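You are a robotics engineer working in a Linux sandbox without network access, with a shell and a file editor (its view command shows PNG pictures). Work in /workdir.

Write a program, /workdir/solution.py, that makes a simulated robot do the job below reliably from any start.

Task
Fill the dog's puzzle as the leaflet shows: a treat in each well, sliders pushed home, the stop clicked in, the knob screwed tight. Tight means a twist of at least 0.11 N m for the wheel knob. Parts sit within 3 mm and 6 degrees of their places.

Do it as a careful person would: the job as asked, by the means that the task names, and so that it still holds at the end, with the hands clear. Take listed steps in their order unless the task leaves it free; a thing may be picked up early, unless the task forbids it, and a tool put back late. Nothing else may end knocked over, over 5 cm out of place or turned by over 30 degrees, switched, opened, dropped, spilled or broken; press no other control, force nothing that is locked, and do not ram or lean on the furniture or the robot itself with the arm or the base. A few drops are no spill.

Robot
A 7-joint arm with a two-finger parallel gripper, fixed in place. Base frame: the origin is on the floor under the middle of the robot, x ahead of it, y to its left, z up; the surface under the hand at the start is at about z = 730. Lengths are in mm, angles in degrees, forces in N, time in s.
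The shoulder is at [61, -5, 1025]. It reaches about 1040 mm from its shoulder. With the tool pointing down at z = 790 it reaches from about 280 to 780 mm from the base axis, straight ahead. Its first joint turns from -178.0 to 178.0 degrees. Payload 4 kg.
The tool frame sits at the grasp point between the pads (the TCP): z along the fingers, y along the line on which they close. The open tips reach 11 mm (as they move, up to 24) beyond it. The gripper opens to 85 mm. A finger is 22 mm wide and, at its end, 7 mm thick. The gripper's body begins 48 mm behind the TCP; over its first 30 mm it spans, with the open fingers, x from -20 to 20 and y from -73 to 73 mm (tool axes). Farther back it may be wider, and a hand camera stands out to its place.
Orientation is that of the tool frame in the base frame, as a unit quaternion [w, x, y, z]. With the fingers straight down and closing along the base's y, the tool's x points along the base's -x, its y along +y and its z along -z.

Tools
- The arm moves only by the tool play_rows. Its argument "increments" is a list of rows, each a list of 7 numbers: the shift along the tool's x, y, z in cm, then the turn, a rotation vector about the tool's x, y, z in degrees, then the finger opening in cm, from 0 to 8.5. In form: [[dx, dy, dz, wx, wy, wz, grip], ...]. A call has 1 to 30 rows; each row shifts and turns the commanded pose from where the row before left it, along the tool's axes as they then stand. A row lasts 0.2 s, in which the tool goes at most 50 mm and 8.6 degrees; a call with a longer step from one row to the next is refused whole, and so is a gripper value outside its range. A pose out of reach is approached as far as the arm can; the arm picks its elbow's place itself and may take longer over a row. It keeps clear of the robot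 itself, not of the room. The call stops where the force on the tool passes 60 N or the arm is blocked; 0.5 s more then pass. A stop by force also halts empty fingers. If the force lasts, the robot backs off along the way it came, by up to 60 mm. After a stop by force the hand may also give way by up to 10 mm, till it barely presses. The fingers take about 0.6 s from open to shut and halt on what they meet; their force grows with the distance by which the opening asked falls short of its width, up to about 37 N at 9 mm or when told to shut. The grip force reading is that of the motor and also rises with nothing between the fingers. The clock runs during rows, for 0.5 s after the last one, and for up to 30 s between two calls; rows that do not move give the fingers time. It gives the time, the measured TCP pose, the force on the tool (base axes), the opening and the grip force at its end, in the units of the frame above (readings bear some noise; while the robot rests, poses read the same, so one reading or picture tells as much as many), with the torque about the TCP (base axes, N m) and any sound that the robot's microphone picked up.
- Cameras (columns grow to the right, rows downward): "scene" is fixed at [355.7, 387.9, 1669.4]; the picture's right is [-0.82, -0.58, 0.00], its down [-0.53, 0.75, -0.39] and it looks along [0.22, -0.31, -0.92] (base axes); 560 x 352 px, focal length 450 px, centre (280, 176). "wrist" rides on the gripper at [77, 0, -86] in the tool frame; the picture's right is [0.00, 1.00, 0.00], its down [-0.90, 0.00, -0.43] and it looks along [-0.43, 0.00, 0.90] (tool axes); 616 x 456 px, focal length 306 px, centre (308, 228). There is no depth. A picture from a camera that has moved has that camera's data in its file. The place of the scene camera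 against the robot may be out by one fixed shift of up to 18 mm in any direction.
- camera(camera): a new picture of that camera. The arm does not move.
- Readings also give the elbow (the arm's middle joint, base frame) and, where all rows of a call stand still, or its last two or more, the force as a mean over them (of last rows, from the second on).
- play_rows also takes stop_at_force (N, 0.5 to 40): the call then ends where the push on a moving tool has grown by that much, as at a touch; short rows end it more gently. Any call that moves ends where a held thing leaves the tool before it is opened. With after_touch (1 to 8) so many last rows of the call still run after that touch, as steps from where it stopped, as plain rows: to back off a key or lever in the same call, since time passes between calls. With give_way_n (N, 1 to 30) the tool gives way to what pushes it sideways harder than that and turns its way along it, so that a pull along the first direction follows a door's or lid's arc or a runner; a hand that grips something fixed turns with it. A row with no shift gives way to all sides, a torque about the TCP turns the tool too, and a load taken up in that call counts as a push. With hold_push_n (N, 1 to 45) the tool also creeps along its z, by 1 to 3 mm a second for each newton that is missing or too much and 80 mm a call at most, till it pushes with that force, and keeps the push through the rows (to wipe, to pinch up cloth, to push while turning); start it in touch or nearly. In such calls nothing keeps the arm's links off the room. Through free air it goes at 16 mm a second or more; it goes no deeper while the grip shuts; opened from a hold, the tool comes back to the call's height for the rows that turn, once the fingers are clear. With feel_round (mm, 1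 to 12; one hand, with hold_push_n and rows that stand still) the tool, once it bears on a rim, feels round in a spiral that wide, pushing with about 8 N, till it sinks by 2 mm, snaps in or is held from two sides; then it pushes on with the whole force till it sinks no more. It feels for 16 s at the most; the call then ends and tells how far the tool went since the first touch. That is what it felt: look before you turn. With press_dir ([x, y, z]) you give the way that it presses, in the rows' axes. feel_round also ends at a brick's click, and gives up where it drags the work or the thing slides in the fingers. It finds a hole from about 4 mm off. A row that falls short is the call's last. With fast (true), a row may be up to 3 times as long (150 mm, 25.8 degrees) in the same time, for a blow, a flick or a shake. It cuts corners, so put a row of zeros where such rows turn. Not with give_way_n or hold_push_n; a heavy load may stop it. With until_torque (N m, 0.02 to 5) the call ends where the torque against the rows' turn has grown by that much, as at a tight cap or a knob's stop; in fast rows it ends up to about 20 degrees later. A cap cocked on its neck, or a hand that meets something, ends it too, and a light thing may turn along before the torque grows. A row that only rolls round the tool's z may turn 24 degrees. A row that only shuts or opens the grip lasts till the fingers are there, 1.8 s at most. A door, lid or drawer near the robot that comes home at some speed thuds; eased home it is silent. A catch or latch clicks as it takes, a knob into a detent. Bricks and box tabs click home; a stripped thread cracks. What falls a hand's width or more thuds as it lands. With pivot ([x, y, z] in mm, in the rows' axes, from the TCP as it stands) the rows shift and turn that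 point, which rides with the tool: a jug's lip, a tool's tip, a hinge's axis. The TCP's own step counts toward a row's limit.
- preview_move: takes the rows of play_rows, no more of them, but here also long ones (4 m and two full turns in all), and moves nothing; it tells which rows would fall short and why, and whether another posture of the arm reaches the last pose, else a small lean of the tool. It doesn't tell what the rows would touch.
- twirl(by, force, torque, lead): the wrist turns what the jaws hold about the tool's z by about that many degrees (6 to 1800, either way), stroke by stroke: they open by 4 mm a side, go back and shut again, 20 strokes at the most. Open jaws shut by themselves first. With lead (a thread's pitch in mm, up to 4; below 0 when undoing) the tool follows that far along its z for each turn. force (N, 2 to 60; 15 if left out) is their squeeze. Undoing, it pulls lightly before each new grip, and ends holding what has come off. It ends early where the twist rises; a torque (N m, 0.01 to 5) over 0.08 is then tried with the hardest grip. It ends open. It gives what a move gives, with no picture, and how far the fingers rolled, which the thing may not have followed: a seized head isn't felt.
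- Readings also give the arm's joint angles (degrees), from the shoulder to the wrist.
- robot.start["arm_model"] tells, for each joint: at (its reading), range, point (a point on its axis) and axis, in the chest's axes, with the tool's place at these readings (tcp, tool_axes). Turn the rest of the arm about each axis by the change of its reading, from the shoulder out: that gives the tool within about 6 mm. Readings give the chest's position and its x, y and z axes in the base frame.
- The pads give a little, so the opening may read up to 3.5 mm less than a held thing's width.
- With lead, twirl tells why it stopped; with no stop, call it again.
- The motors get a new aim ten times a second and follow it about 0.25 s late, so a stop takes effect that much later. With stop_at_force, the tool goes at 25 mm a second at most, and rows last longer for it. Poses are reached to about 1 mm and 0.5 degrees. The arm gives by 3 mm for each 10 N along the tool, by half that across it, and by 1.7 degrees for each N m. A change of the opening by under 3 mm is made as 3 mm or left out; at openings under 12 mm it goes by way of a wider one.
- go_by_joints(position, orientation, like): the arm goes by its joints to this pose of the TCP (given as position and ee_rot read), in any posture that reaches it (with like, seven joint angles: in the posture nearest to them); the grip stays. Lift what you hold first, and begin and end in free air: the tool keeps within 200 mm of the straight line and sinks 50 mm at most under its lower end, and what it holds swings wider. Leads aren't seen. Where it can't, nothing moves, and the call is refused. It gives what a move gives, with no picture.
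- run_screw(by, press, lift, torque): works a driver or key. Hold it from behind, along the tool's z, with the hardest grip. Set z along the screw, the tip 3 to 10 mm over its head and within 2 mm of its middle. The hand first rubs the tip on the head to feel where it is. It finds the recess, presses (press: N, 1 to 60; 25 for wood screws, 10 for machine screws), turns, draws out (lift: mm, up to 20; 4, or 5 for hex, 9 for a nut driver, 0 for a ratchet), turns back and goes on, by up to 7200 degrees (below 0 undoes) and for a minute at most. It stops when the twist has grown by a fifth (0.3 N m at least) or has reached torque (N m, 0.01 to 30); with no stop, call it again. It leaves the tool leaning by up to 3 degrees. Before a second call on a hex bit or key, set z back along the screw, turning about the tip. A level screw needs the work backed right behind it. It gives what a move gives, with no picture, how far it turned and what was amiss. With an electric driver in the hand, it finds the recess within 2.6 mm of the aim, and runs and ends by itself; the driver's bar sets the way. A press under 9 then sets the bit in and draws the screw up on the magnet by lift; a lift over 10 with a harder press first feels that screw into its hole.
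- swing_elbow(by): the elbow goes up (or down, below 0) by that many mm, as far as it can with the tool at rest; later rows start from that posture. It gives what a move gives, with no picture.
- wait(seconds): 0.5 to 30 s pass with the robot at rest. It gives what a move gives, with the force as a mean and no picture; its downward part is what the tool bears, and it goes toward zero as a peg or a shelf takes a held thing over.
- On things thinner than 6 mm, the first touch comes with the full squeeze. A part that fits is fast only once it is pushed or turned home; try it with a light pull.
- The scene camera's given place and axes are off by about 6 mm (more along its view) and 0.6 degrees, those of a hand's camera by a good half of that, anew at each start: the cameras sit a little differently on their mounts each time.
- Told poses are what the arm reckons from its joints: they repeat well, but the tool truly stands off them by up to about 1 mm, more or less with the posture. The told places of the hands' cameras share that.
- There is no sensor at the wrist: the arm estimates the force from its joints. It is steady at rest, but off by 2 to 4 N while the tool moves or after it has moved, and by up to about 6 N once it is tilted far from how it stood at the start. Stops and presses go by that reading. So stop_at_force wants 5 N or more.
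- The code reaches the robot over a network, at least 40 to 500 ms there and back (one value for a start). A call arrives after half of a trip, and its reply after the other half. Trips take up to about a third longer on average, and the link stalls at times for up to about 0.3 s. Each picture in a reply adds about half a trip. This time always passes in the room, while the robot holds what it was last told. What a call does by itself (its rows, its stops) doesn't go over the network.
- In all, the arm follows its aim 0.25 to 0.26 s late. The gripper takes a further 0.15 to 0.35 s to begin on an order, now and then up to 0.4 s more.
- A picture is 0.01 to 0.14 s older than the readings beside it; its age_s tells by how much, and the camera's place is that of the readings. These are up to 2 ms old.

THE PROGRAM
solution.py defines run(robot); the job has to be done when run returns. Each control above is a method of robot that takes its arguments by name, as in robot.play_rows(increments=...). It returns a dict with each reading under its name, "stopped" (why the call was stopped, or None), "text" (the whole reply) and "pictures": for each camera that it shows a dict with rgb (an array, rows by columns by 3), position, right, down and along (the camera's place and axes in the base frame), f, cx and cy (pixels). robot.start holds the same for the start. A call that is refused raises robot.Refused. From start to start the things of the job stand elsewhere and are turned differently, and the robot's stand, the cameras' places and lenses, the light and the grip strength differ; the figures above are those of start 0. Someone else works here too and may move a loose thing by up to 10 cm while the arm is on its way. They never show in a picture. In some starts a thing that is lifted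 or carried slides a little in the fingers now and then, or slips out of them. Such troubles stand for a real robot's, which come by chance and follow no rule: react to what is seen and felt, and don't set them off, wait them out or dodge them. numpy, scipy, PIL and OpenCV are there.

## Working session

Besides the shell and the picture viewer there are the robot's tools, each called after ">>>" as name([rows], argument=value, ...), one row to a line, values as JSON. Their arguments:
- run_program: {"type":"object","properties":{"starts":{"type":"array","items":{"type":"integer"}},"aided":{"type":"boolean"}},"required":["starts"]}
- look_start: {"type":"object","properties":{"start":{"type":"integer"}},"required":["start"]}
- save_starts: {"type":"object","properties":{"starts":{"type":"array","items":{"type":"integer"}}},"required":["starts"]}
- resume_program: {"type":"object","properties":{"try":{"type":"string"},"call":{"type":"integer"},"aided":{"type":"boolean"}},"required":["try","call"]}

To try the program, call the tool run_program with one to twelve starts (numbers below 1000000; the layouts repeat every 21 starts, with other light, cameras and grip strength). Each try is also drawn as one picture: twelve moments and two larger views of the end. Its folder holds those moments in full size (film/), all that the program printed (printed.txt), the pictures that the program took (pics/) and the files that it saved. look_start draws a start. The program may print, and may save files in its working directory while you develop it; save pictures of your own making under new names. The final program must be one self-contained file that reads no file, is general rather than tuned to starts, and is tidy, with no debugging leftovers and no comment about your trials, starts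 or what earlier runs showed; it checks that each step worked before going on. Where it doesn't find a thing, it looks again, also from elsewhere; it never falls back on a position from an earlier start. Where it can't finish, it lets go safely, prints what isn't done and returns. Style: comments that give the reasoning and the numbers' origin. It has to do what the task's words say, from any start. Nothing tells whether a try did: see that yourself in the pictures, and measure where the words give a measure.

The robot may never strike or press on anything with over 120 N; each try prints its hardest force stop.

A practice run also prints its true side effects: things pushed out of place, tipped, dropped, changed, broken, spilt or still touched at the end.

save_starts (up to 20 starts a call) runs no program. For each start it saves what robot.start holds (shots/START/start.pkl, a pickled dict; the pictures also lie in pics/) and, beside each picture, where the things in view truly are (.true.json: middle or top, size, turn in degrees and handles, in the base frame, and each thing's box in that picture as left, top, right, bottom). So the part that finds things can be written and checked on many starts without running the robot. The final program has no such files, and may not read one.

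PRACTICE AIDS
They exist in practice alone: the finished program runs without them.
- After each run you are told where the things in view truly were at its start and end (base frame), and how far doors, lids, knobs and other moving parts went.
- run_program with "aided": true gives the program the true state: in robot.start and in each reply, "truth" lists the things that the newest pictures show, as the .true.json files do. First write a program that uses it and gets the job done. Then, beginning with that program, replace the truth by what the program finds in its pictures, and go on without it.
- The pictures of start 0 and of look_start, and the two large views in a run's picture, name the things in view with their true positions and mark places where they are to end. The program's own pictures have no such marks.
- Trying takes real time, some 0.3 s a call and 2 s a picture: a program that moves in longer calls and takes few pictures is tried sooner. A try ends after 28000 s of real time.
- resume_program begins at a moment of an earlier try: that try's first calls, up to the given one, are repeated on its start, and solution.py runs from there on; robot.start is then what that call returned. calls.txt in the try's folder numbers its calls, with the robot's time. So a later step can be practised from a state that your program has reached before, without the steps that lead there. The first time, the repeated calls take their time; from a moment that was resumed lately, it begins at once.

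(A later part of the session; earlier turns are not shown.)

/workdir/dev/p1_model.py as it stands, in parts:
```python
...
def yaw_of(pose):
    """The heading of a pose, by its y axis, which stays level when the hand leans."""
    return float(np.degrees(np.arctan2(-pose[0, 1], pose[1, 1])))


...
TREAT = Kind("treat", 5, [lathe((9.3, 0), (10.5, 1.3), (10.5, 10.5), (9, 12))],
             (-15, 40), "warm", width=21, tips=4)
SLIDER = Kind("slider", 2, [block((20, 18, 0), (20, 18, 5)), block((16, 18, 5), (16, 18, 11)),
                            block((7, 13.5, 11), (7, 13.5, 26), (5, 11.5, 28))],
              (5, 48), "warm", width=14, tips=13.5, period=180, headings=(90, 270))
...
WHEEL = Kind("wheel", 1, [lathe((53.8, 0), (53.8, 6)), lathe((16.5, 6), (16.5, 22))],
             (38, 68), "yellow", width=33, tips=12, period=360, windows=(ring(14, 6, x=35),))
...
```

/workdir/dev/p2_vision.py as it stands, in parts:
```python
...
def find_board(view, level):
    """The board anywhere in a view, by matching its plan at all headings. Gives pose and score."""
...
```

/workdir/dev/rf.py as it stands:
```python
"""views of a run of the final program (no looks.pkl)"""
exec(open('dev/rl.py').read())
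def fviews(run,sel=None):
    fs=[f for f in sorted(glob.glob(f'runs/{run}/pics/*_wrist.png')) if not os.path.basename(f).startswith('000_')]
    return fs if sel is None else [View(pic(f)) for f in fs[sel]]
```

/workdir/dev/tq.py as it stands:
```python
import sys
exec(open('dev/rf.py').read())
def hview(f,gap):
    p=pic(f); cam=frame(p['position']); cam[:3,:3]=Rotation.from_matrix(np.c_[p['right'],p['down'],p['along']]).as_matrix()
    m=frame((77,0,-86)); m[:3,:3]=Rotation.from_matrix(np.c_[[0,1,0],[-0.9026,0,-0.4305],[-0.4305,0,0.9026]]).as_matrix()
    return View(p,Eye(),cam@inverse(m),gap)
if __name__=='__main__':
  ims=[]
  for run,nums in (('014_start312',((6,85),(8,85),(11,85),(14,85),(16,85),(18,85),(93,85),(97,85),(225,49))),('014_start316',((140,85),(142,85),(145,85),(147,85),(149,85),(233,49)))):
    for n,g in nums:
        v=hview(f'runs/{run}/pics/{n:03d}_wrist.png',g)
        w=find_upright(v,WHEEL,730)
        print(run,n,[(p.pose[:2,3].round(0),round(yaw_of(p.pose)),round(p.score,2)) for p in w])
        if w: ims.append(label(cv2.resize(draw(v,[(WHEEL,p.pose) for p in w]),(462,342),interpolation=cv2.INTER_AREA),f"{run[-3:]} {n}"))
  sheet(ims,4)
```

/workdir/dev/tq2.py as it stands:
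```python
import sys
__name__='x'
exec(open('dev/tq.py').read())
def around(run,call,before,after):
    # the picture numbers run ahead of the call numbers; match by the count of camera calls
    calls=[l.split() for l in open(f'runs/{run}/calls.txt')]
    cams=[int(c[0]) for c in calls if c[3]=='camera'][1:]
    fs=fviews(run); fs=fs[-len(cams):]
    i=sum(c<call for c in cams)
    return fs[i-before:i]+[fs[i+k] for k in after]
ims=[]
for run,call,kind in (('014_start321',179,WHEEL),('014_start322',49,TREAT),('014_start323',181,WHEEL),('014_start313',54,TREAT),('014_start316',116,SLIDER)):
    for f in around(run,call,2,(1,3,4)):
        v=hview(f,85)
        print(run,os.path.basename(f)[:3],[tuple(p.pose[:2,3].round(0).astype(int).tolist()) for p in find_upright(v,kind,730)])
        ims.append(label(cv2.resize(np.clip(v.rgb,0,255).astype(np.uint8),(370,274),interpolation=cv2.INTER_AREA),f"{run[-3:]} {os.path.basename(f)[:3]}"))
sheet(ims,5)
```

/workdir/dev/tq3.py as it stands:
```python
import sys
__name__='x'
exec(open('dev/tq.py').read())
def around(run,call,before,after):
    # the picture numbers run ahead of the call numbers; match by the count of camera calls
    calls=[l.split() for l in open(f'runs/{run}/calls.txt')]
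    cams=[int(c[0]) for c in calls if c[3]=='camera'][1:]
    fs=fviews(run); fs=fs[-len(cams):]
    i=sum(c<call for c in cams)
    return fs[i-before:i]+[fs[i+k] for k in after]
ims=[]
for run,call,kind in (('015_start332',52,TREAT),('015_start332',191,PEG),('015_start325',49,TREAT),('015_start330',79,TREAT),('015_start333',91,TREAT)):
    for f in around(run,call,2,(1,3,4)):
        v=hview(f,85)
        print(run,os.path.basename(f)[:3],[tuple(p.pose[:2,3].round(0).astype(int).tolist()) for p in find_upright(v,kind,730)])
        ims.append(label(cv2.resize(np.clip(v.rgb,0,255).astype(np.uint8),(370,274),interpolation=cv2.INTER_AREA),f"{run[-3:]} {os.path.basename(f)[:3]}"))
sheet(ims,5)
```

View /workdir/v/wells.png

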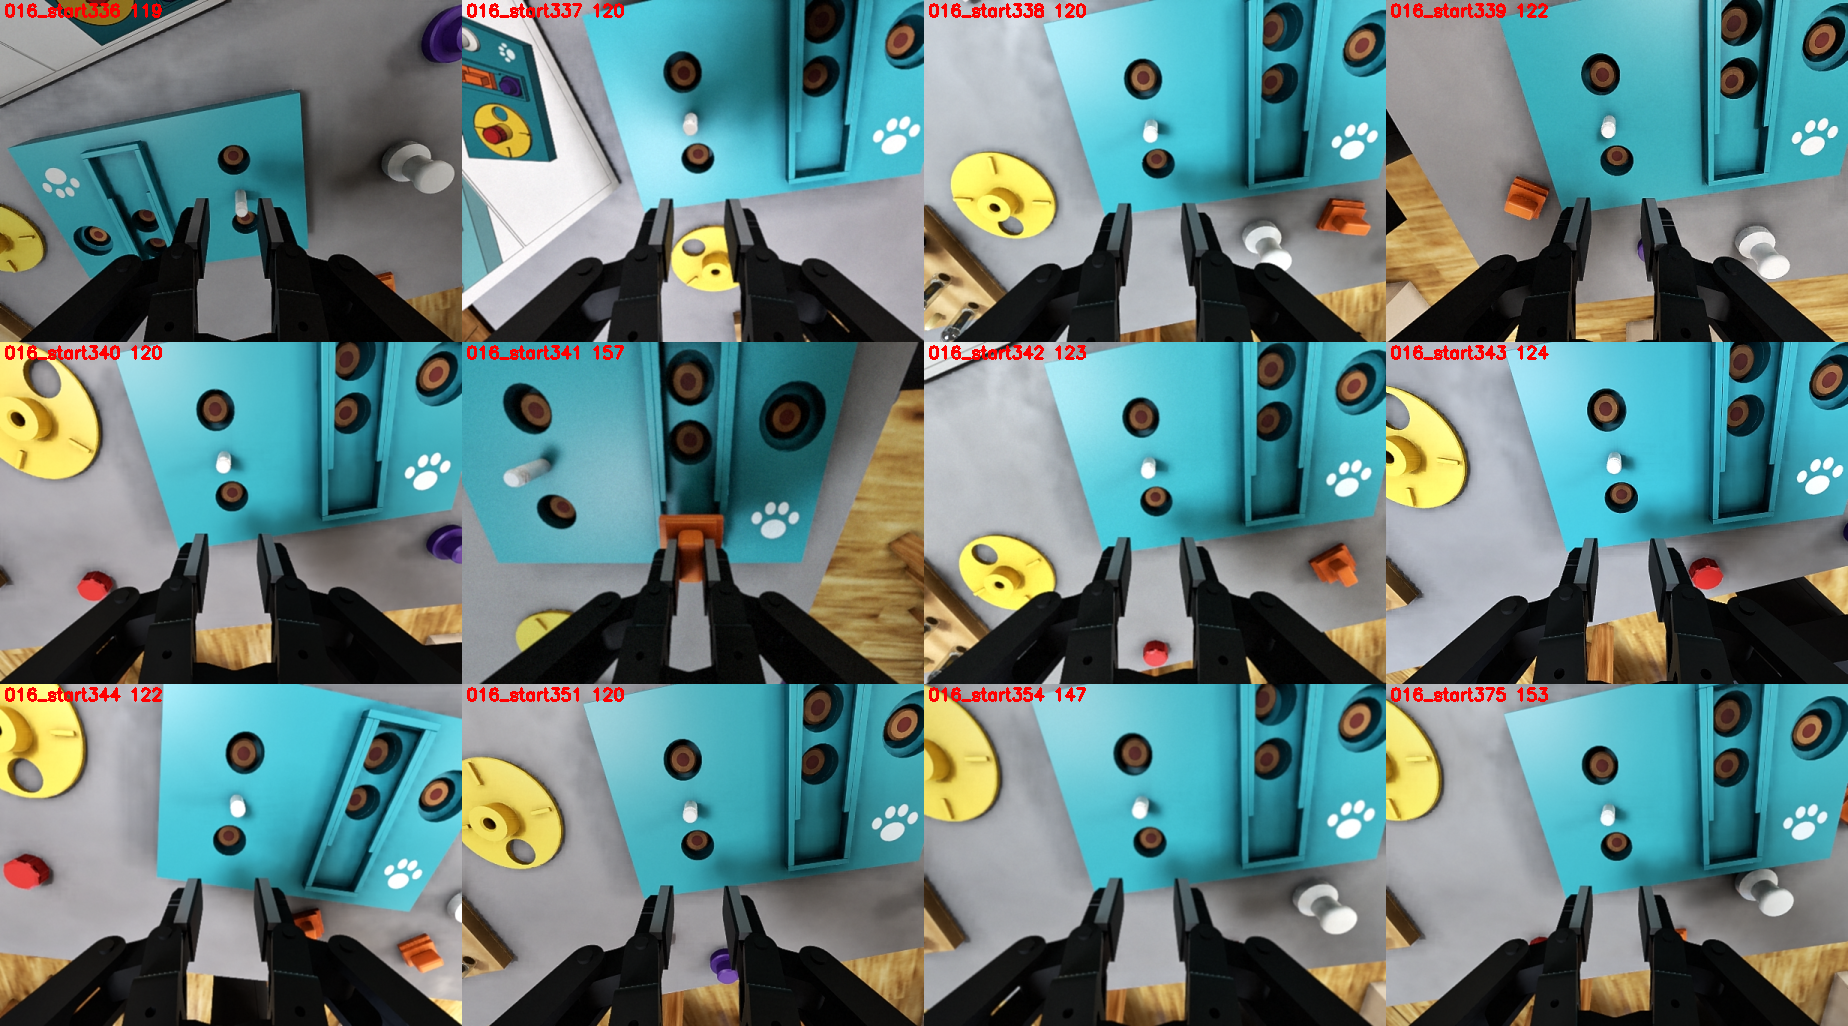

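```bash
cd /workdir && cat > dev/tb.py <<'E'
__name__='x'
exec(open('dev/tq.py').read())
run='016_start375'
calls=[l.split() for l in open(f'runs/{run}/calls.txt')]
cams=[c for c in calls if c[3]=='camera'][1:]; fs=fviews(run)[-len(cams):]
for c,f in list(zip(cams,fs))[5:16]:
    p=pic(f); v=hview(f,60); b,s=find_board(v,760)
    print(c[0],c[1],os.path.basename(f)[:3],'cam',np.round(p['position']),'board',None if b is None else (b[:2,3].round(0),round(yaw_of(b),1)),round(s,2))
E
timeout 400 python3 dev/tb.py; sed -n 24,41p runs/016_start375/calls.txt | tr '\n' ';'; echo
python3 - <<'E'
s=open('/workdir/dev/tq2.py').read()
a=s.index("for run,call,kind in"); b=s.index(":\n    for f in around")
s=s[:a]+"for run,call,kind in (('016_start375',41,TREAT),('016_start337',181,WHEEL),('016_start340',155,SLIDER),('016_start342',133,SLIDER),('016_start344',133,SLIDER))"+s[b:]
s=s.replace("around(run,call,2,(1,3,4))","around(run,call,3,(1,4))")
open('/workdir/dev/tq3.py','w').write(s)
E
python3 dev/tq3.py | head -10
```

```text
15 21.3 018 cam [ 580. -230. 1126.] board (array([733.,  77.]), 89.2) 0.6
18 26.4 022 cam [619.  11. 975.] board (array([737.,  94.]), -90.4) 0.9
21 30.9 026 cam [697.  87. 975.] board (array([727.,  88.]), -90.4) 0.99
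24 35.4 029 cam [619. 163. 975.] board (array([734.,  79.]), -90.5) 0.92
27 48.0 034 cam [659.  80. 924.] board (array([730.,  92.]), -90.4) 0.9
31 52.0 038 cam [658.  79. 850.] board (array([710.,  69.]), -91.8) 1.0
34 56.1 042 cam [854.  39. 905.] board (array([718.,  67.]), 88.3) 0.38
43 74.3 054 cam [ 580. -239. 1125.] board (array([717.,  69.]), -91.7) 0.81
45 76.8 056 cam [ 580.   11. 1124.] board (array([717.,  71.]), -91.8) 0.94
47 79.9 059 cam [ 580.  260. 1126.] board (array([757., 115.]), -1.9) 0.67
49 86.7 062 cam [ 580.  413. 1126.] board (array([710.,  72.]), -92.1) 0.85
24 35.4 s camera;25 42.9 s play_rows;26 47.9 s play_rows;27 48.0 s camera;28 49.2 s play_rows;29 50.6 s play_rows;30 51.9 s play_rows;31 52.0 s camera;32 53.3 s play_rows;33 56.0 s play_rows;34 56.1 s camera;35 58.2 s play_rows;36 60.8 s play_rows;37 63.4 s play_rows;38 64.8 s play_rows;39 66.4 s play_rows;40 68.5 s play_rows;41 72.6 s go_by_joints;
016_start375 034 []
016_start375 038 []
016_start375 042 []
016_start375 056 [(600, 179), (616, 348), (617, 81), (498, 321)]
016_start375 064 [(597, 166), (614, 67)]
016_start337 200 []
016_start337 203 [(736, 393)]
016_start337 207 []
016_start337 217 []
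016_start337 224 [(731, 390)]
```

View /workdir/v/a.png

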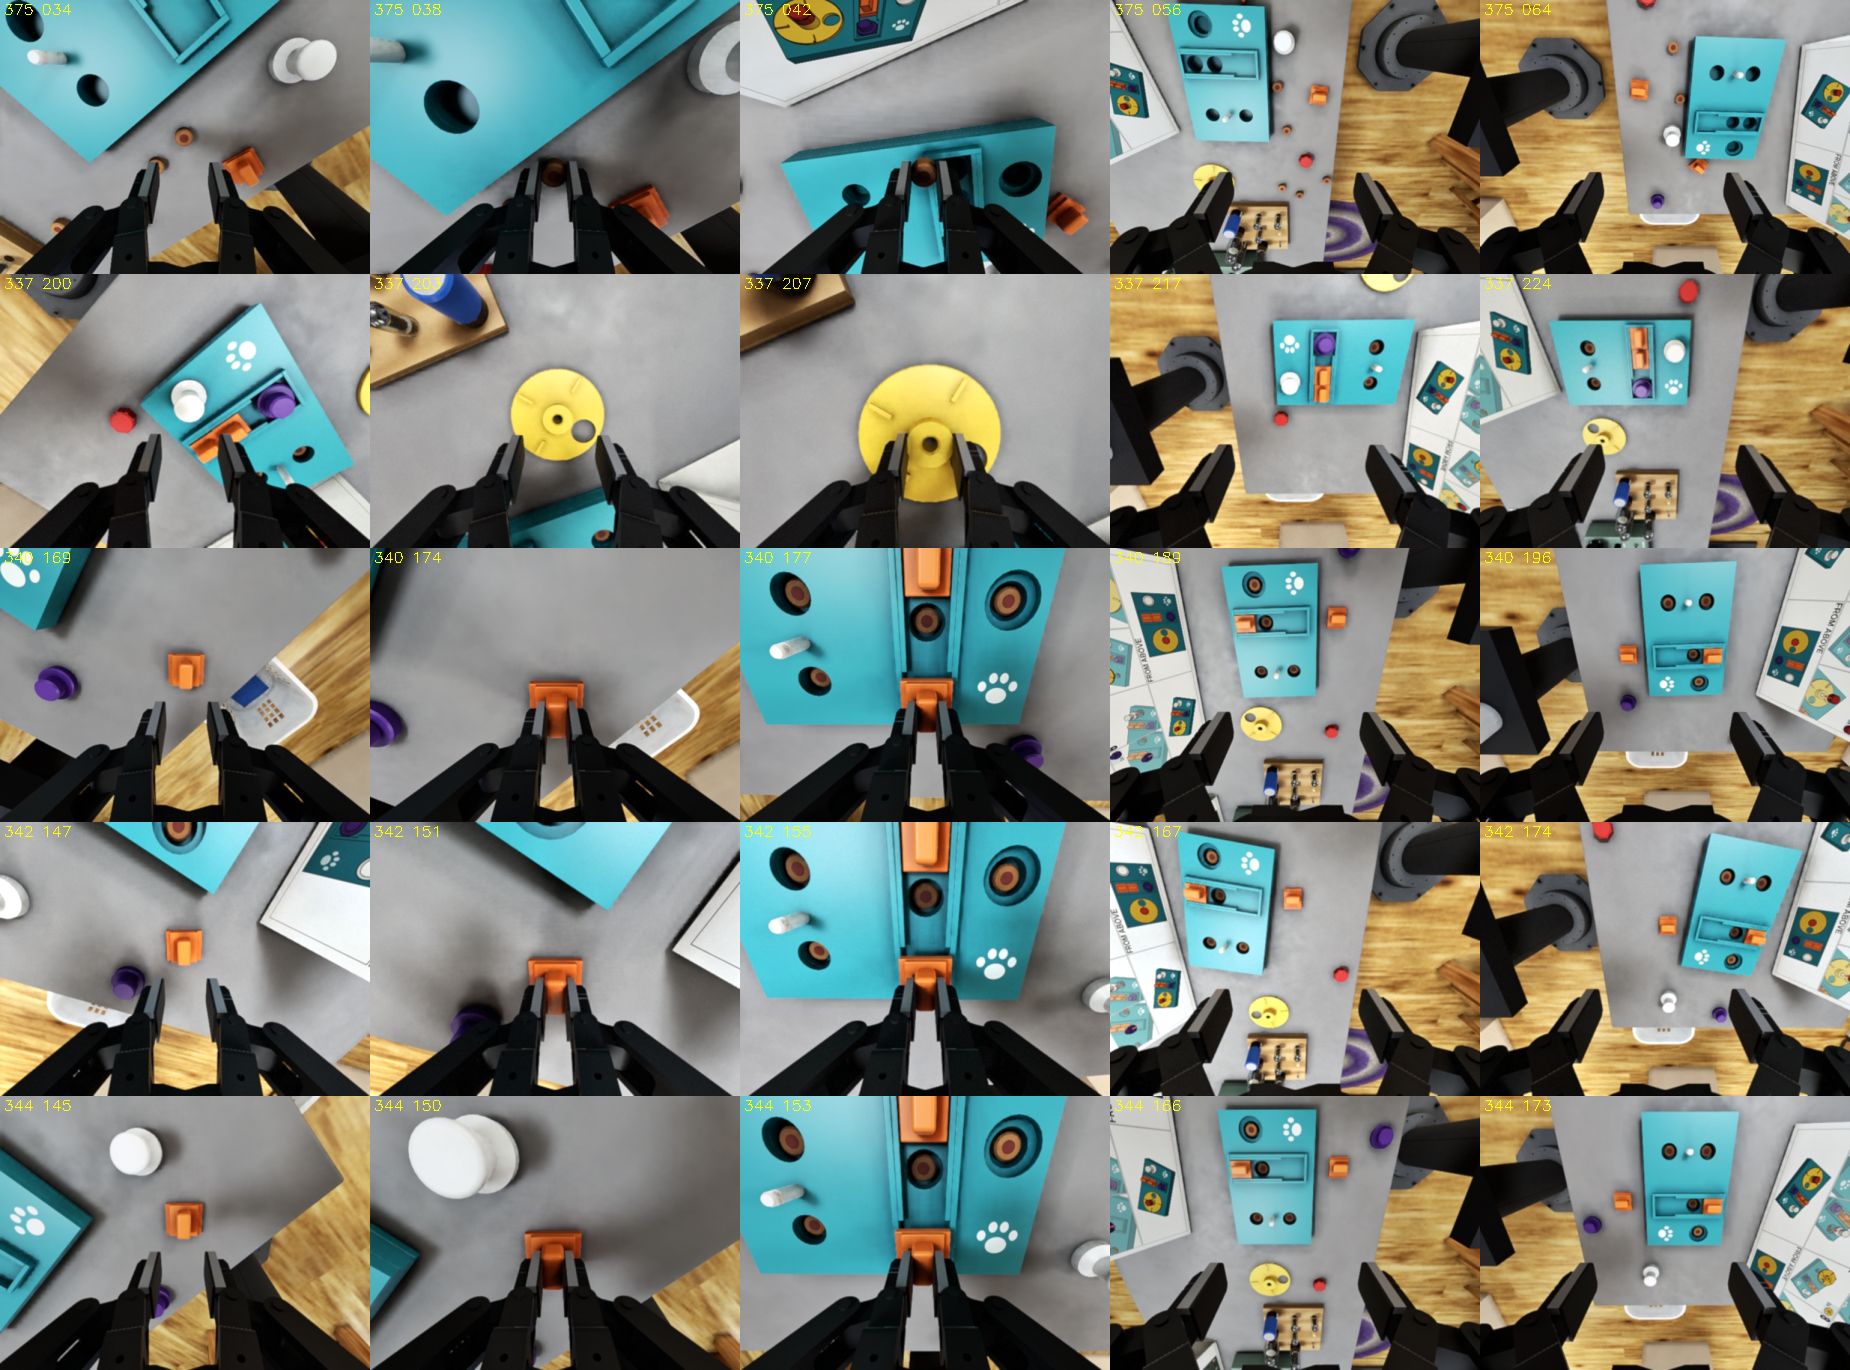

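```bash
cd /workdir && python3 - <<'E'
s=open('/workdir/dev/tq2.py').read()
a=s.index("for run,call,kind in"); b=s.index(":\n    for f in around")
s=s[:a]+"for run,call,kind in (('016_start340',109,SLIDER),('016_start341',94,TREAT),('016_start354',94,TREAT))"+s[b:]
s=s.replace("around(run,call,2,(1,3,4))","around(run,call,1,(0,1,2,3,4,5))").replace("v=hview(f,85)","v=hview(f,85 if pic(f)['position'][2]>1050 else 36)")
open('/workdir/dev/tq3.py','w').write(s)
E
python3 dev/tq3.py; cmp solution.py dev/solution_v016.py && python3 -c "import ast;ast.parse(open('solution.py').read())" && echo unchanged
```

```text
016_start340 124 [(702, 152)]
016_start340 134 [(683, 96), (489, -188), (540, -64), (307, 344)]
016_start340 136 [(683, 97)]
016_start340 139 []
016_start340 141 [(687, 98), (545, -63)]
016_start340 143 [(686, 99), (544, -62)]
016_start340 146 [(543, -61), (686, 98)]
016_start341 105 []
016_start341 116 []
016_start341 119 [(576, 146), (406, 140), (475, 122), (471, 159)]
016_start341 121 [(383, 437), (670, 88)]
016_start341 124 [(388, 446)]
016_start341 126 [(580, 162), (475, 175), (387, 448), (410, 155), (479, 138)]
016_start341 128 [(411, 161), (387, 449)]
016_start354 107 []
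016_start354 118 [(778, -4), (520, 260), (1086, 174), (960, 106)]
016_start354 120 [(520, 255), (764, 51), (778, -16), (957, 70), (803, 53)]
016_start354 122 [(518, 254)]
016_start354 125 [(509, 259)]
016_start354 127 [(756, 49), (769, -15), (777, 154)]
016_start354 129 []
unchanged
```

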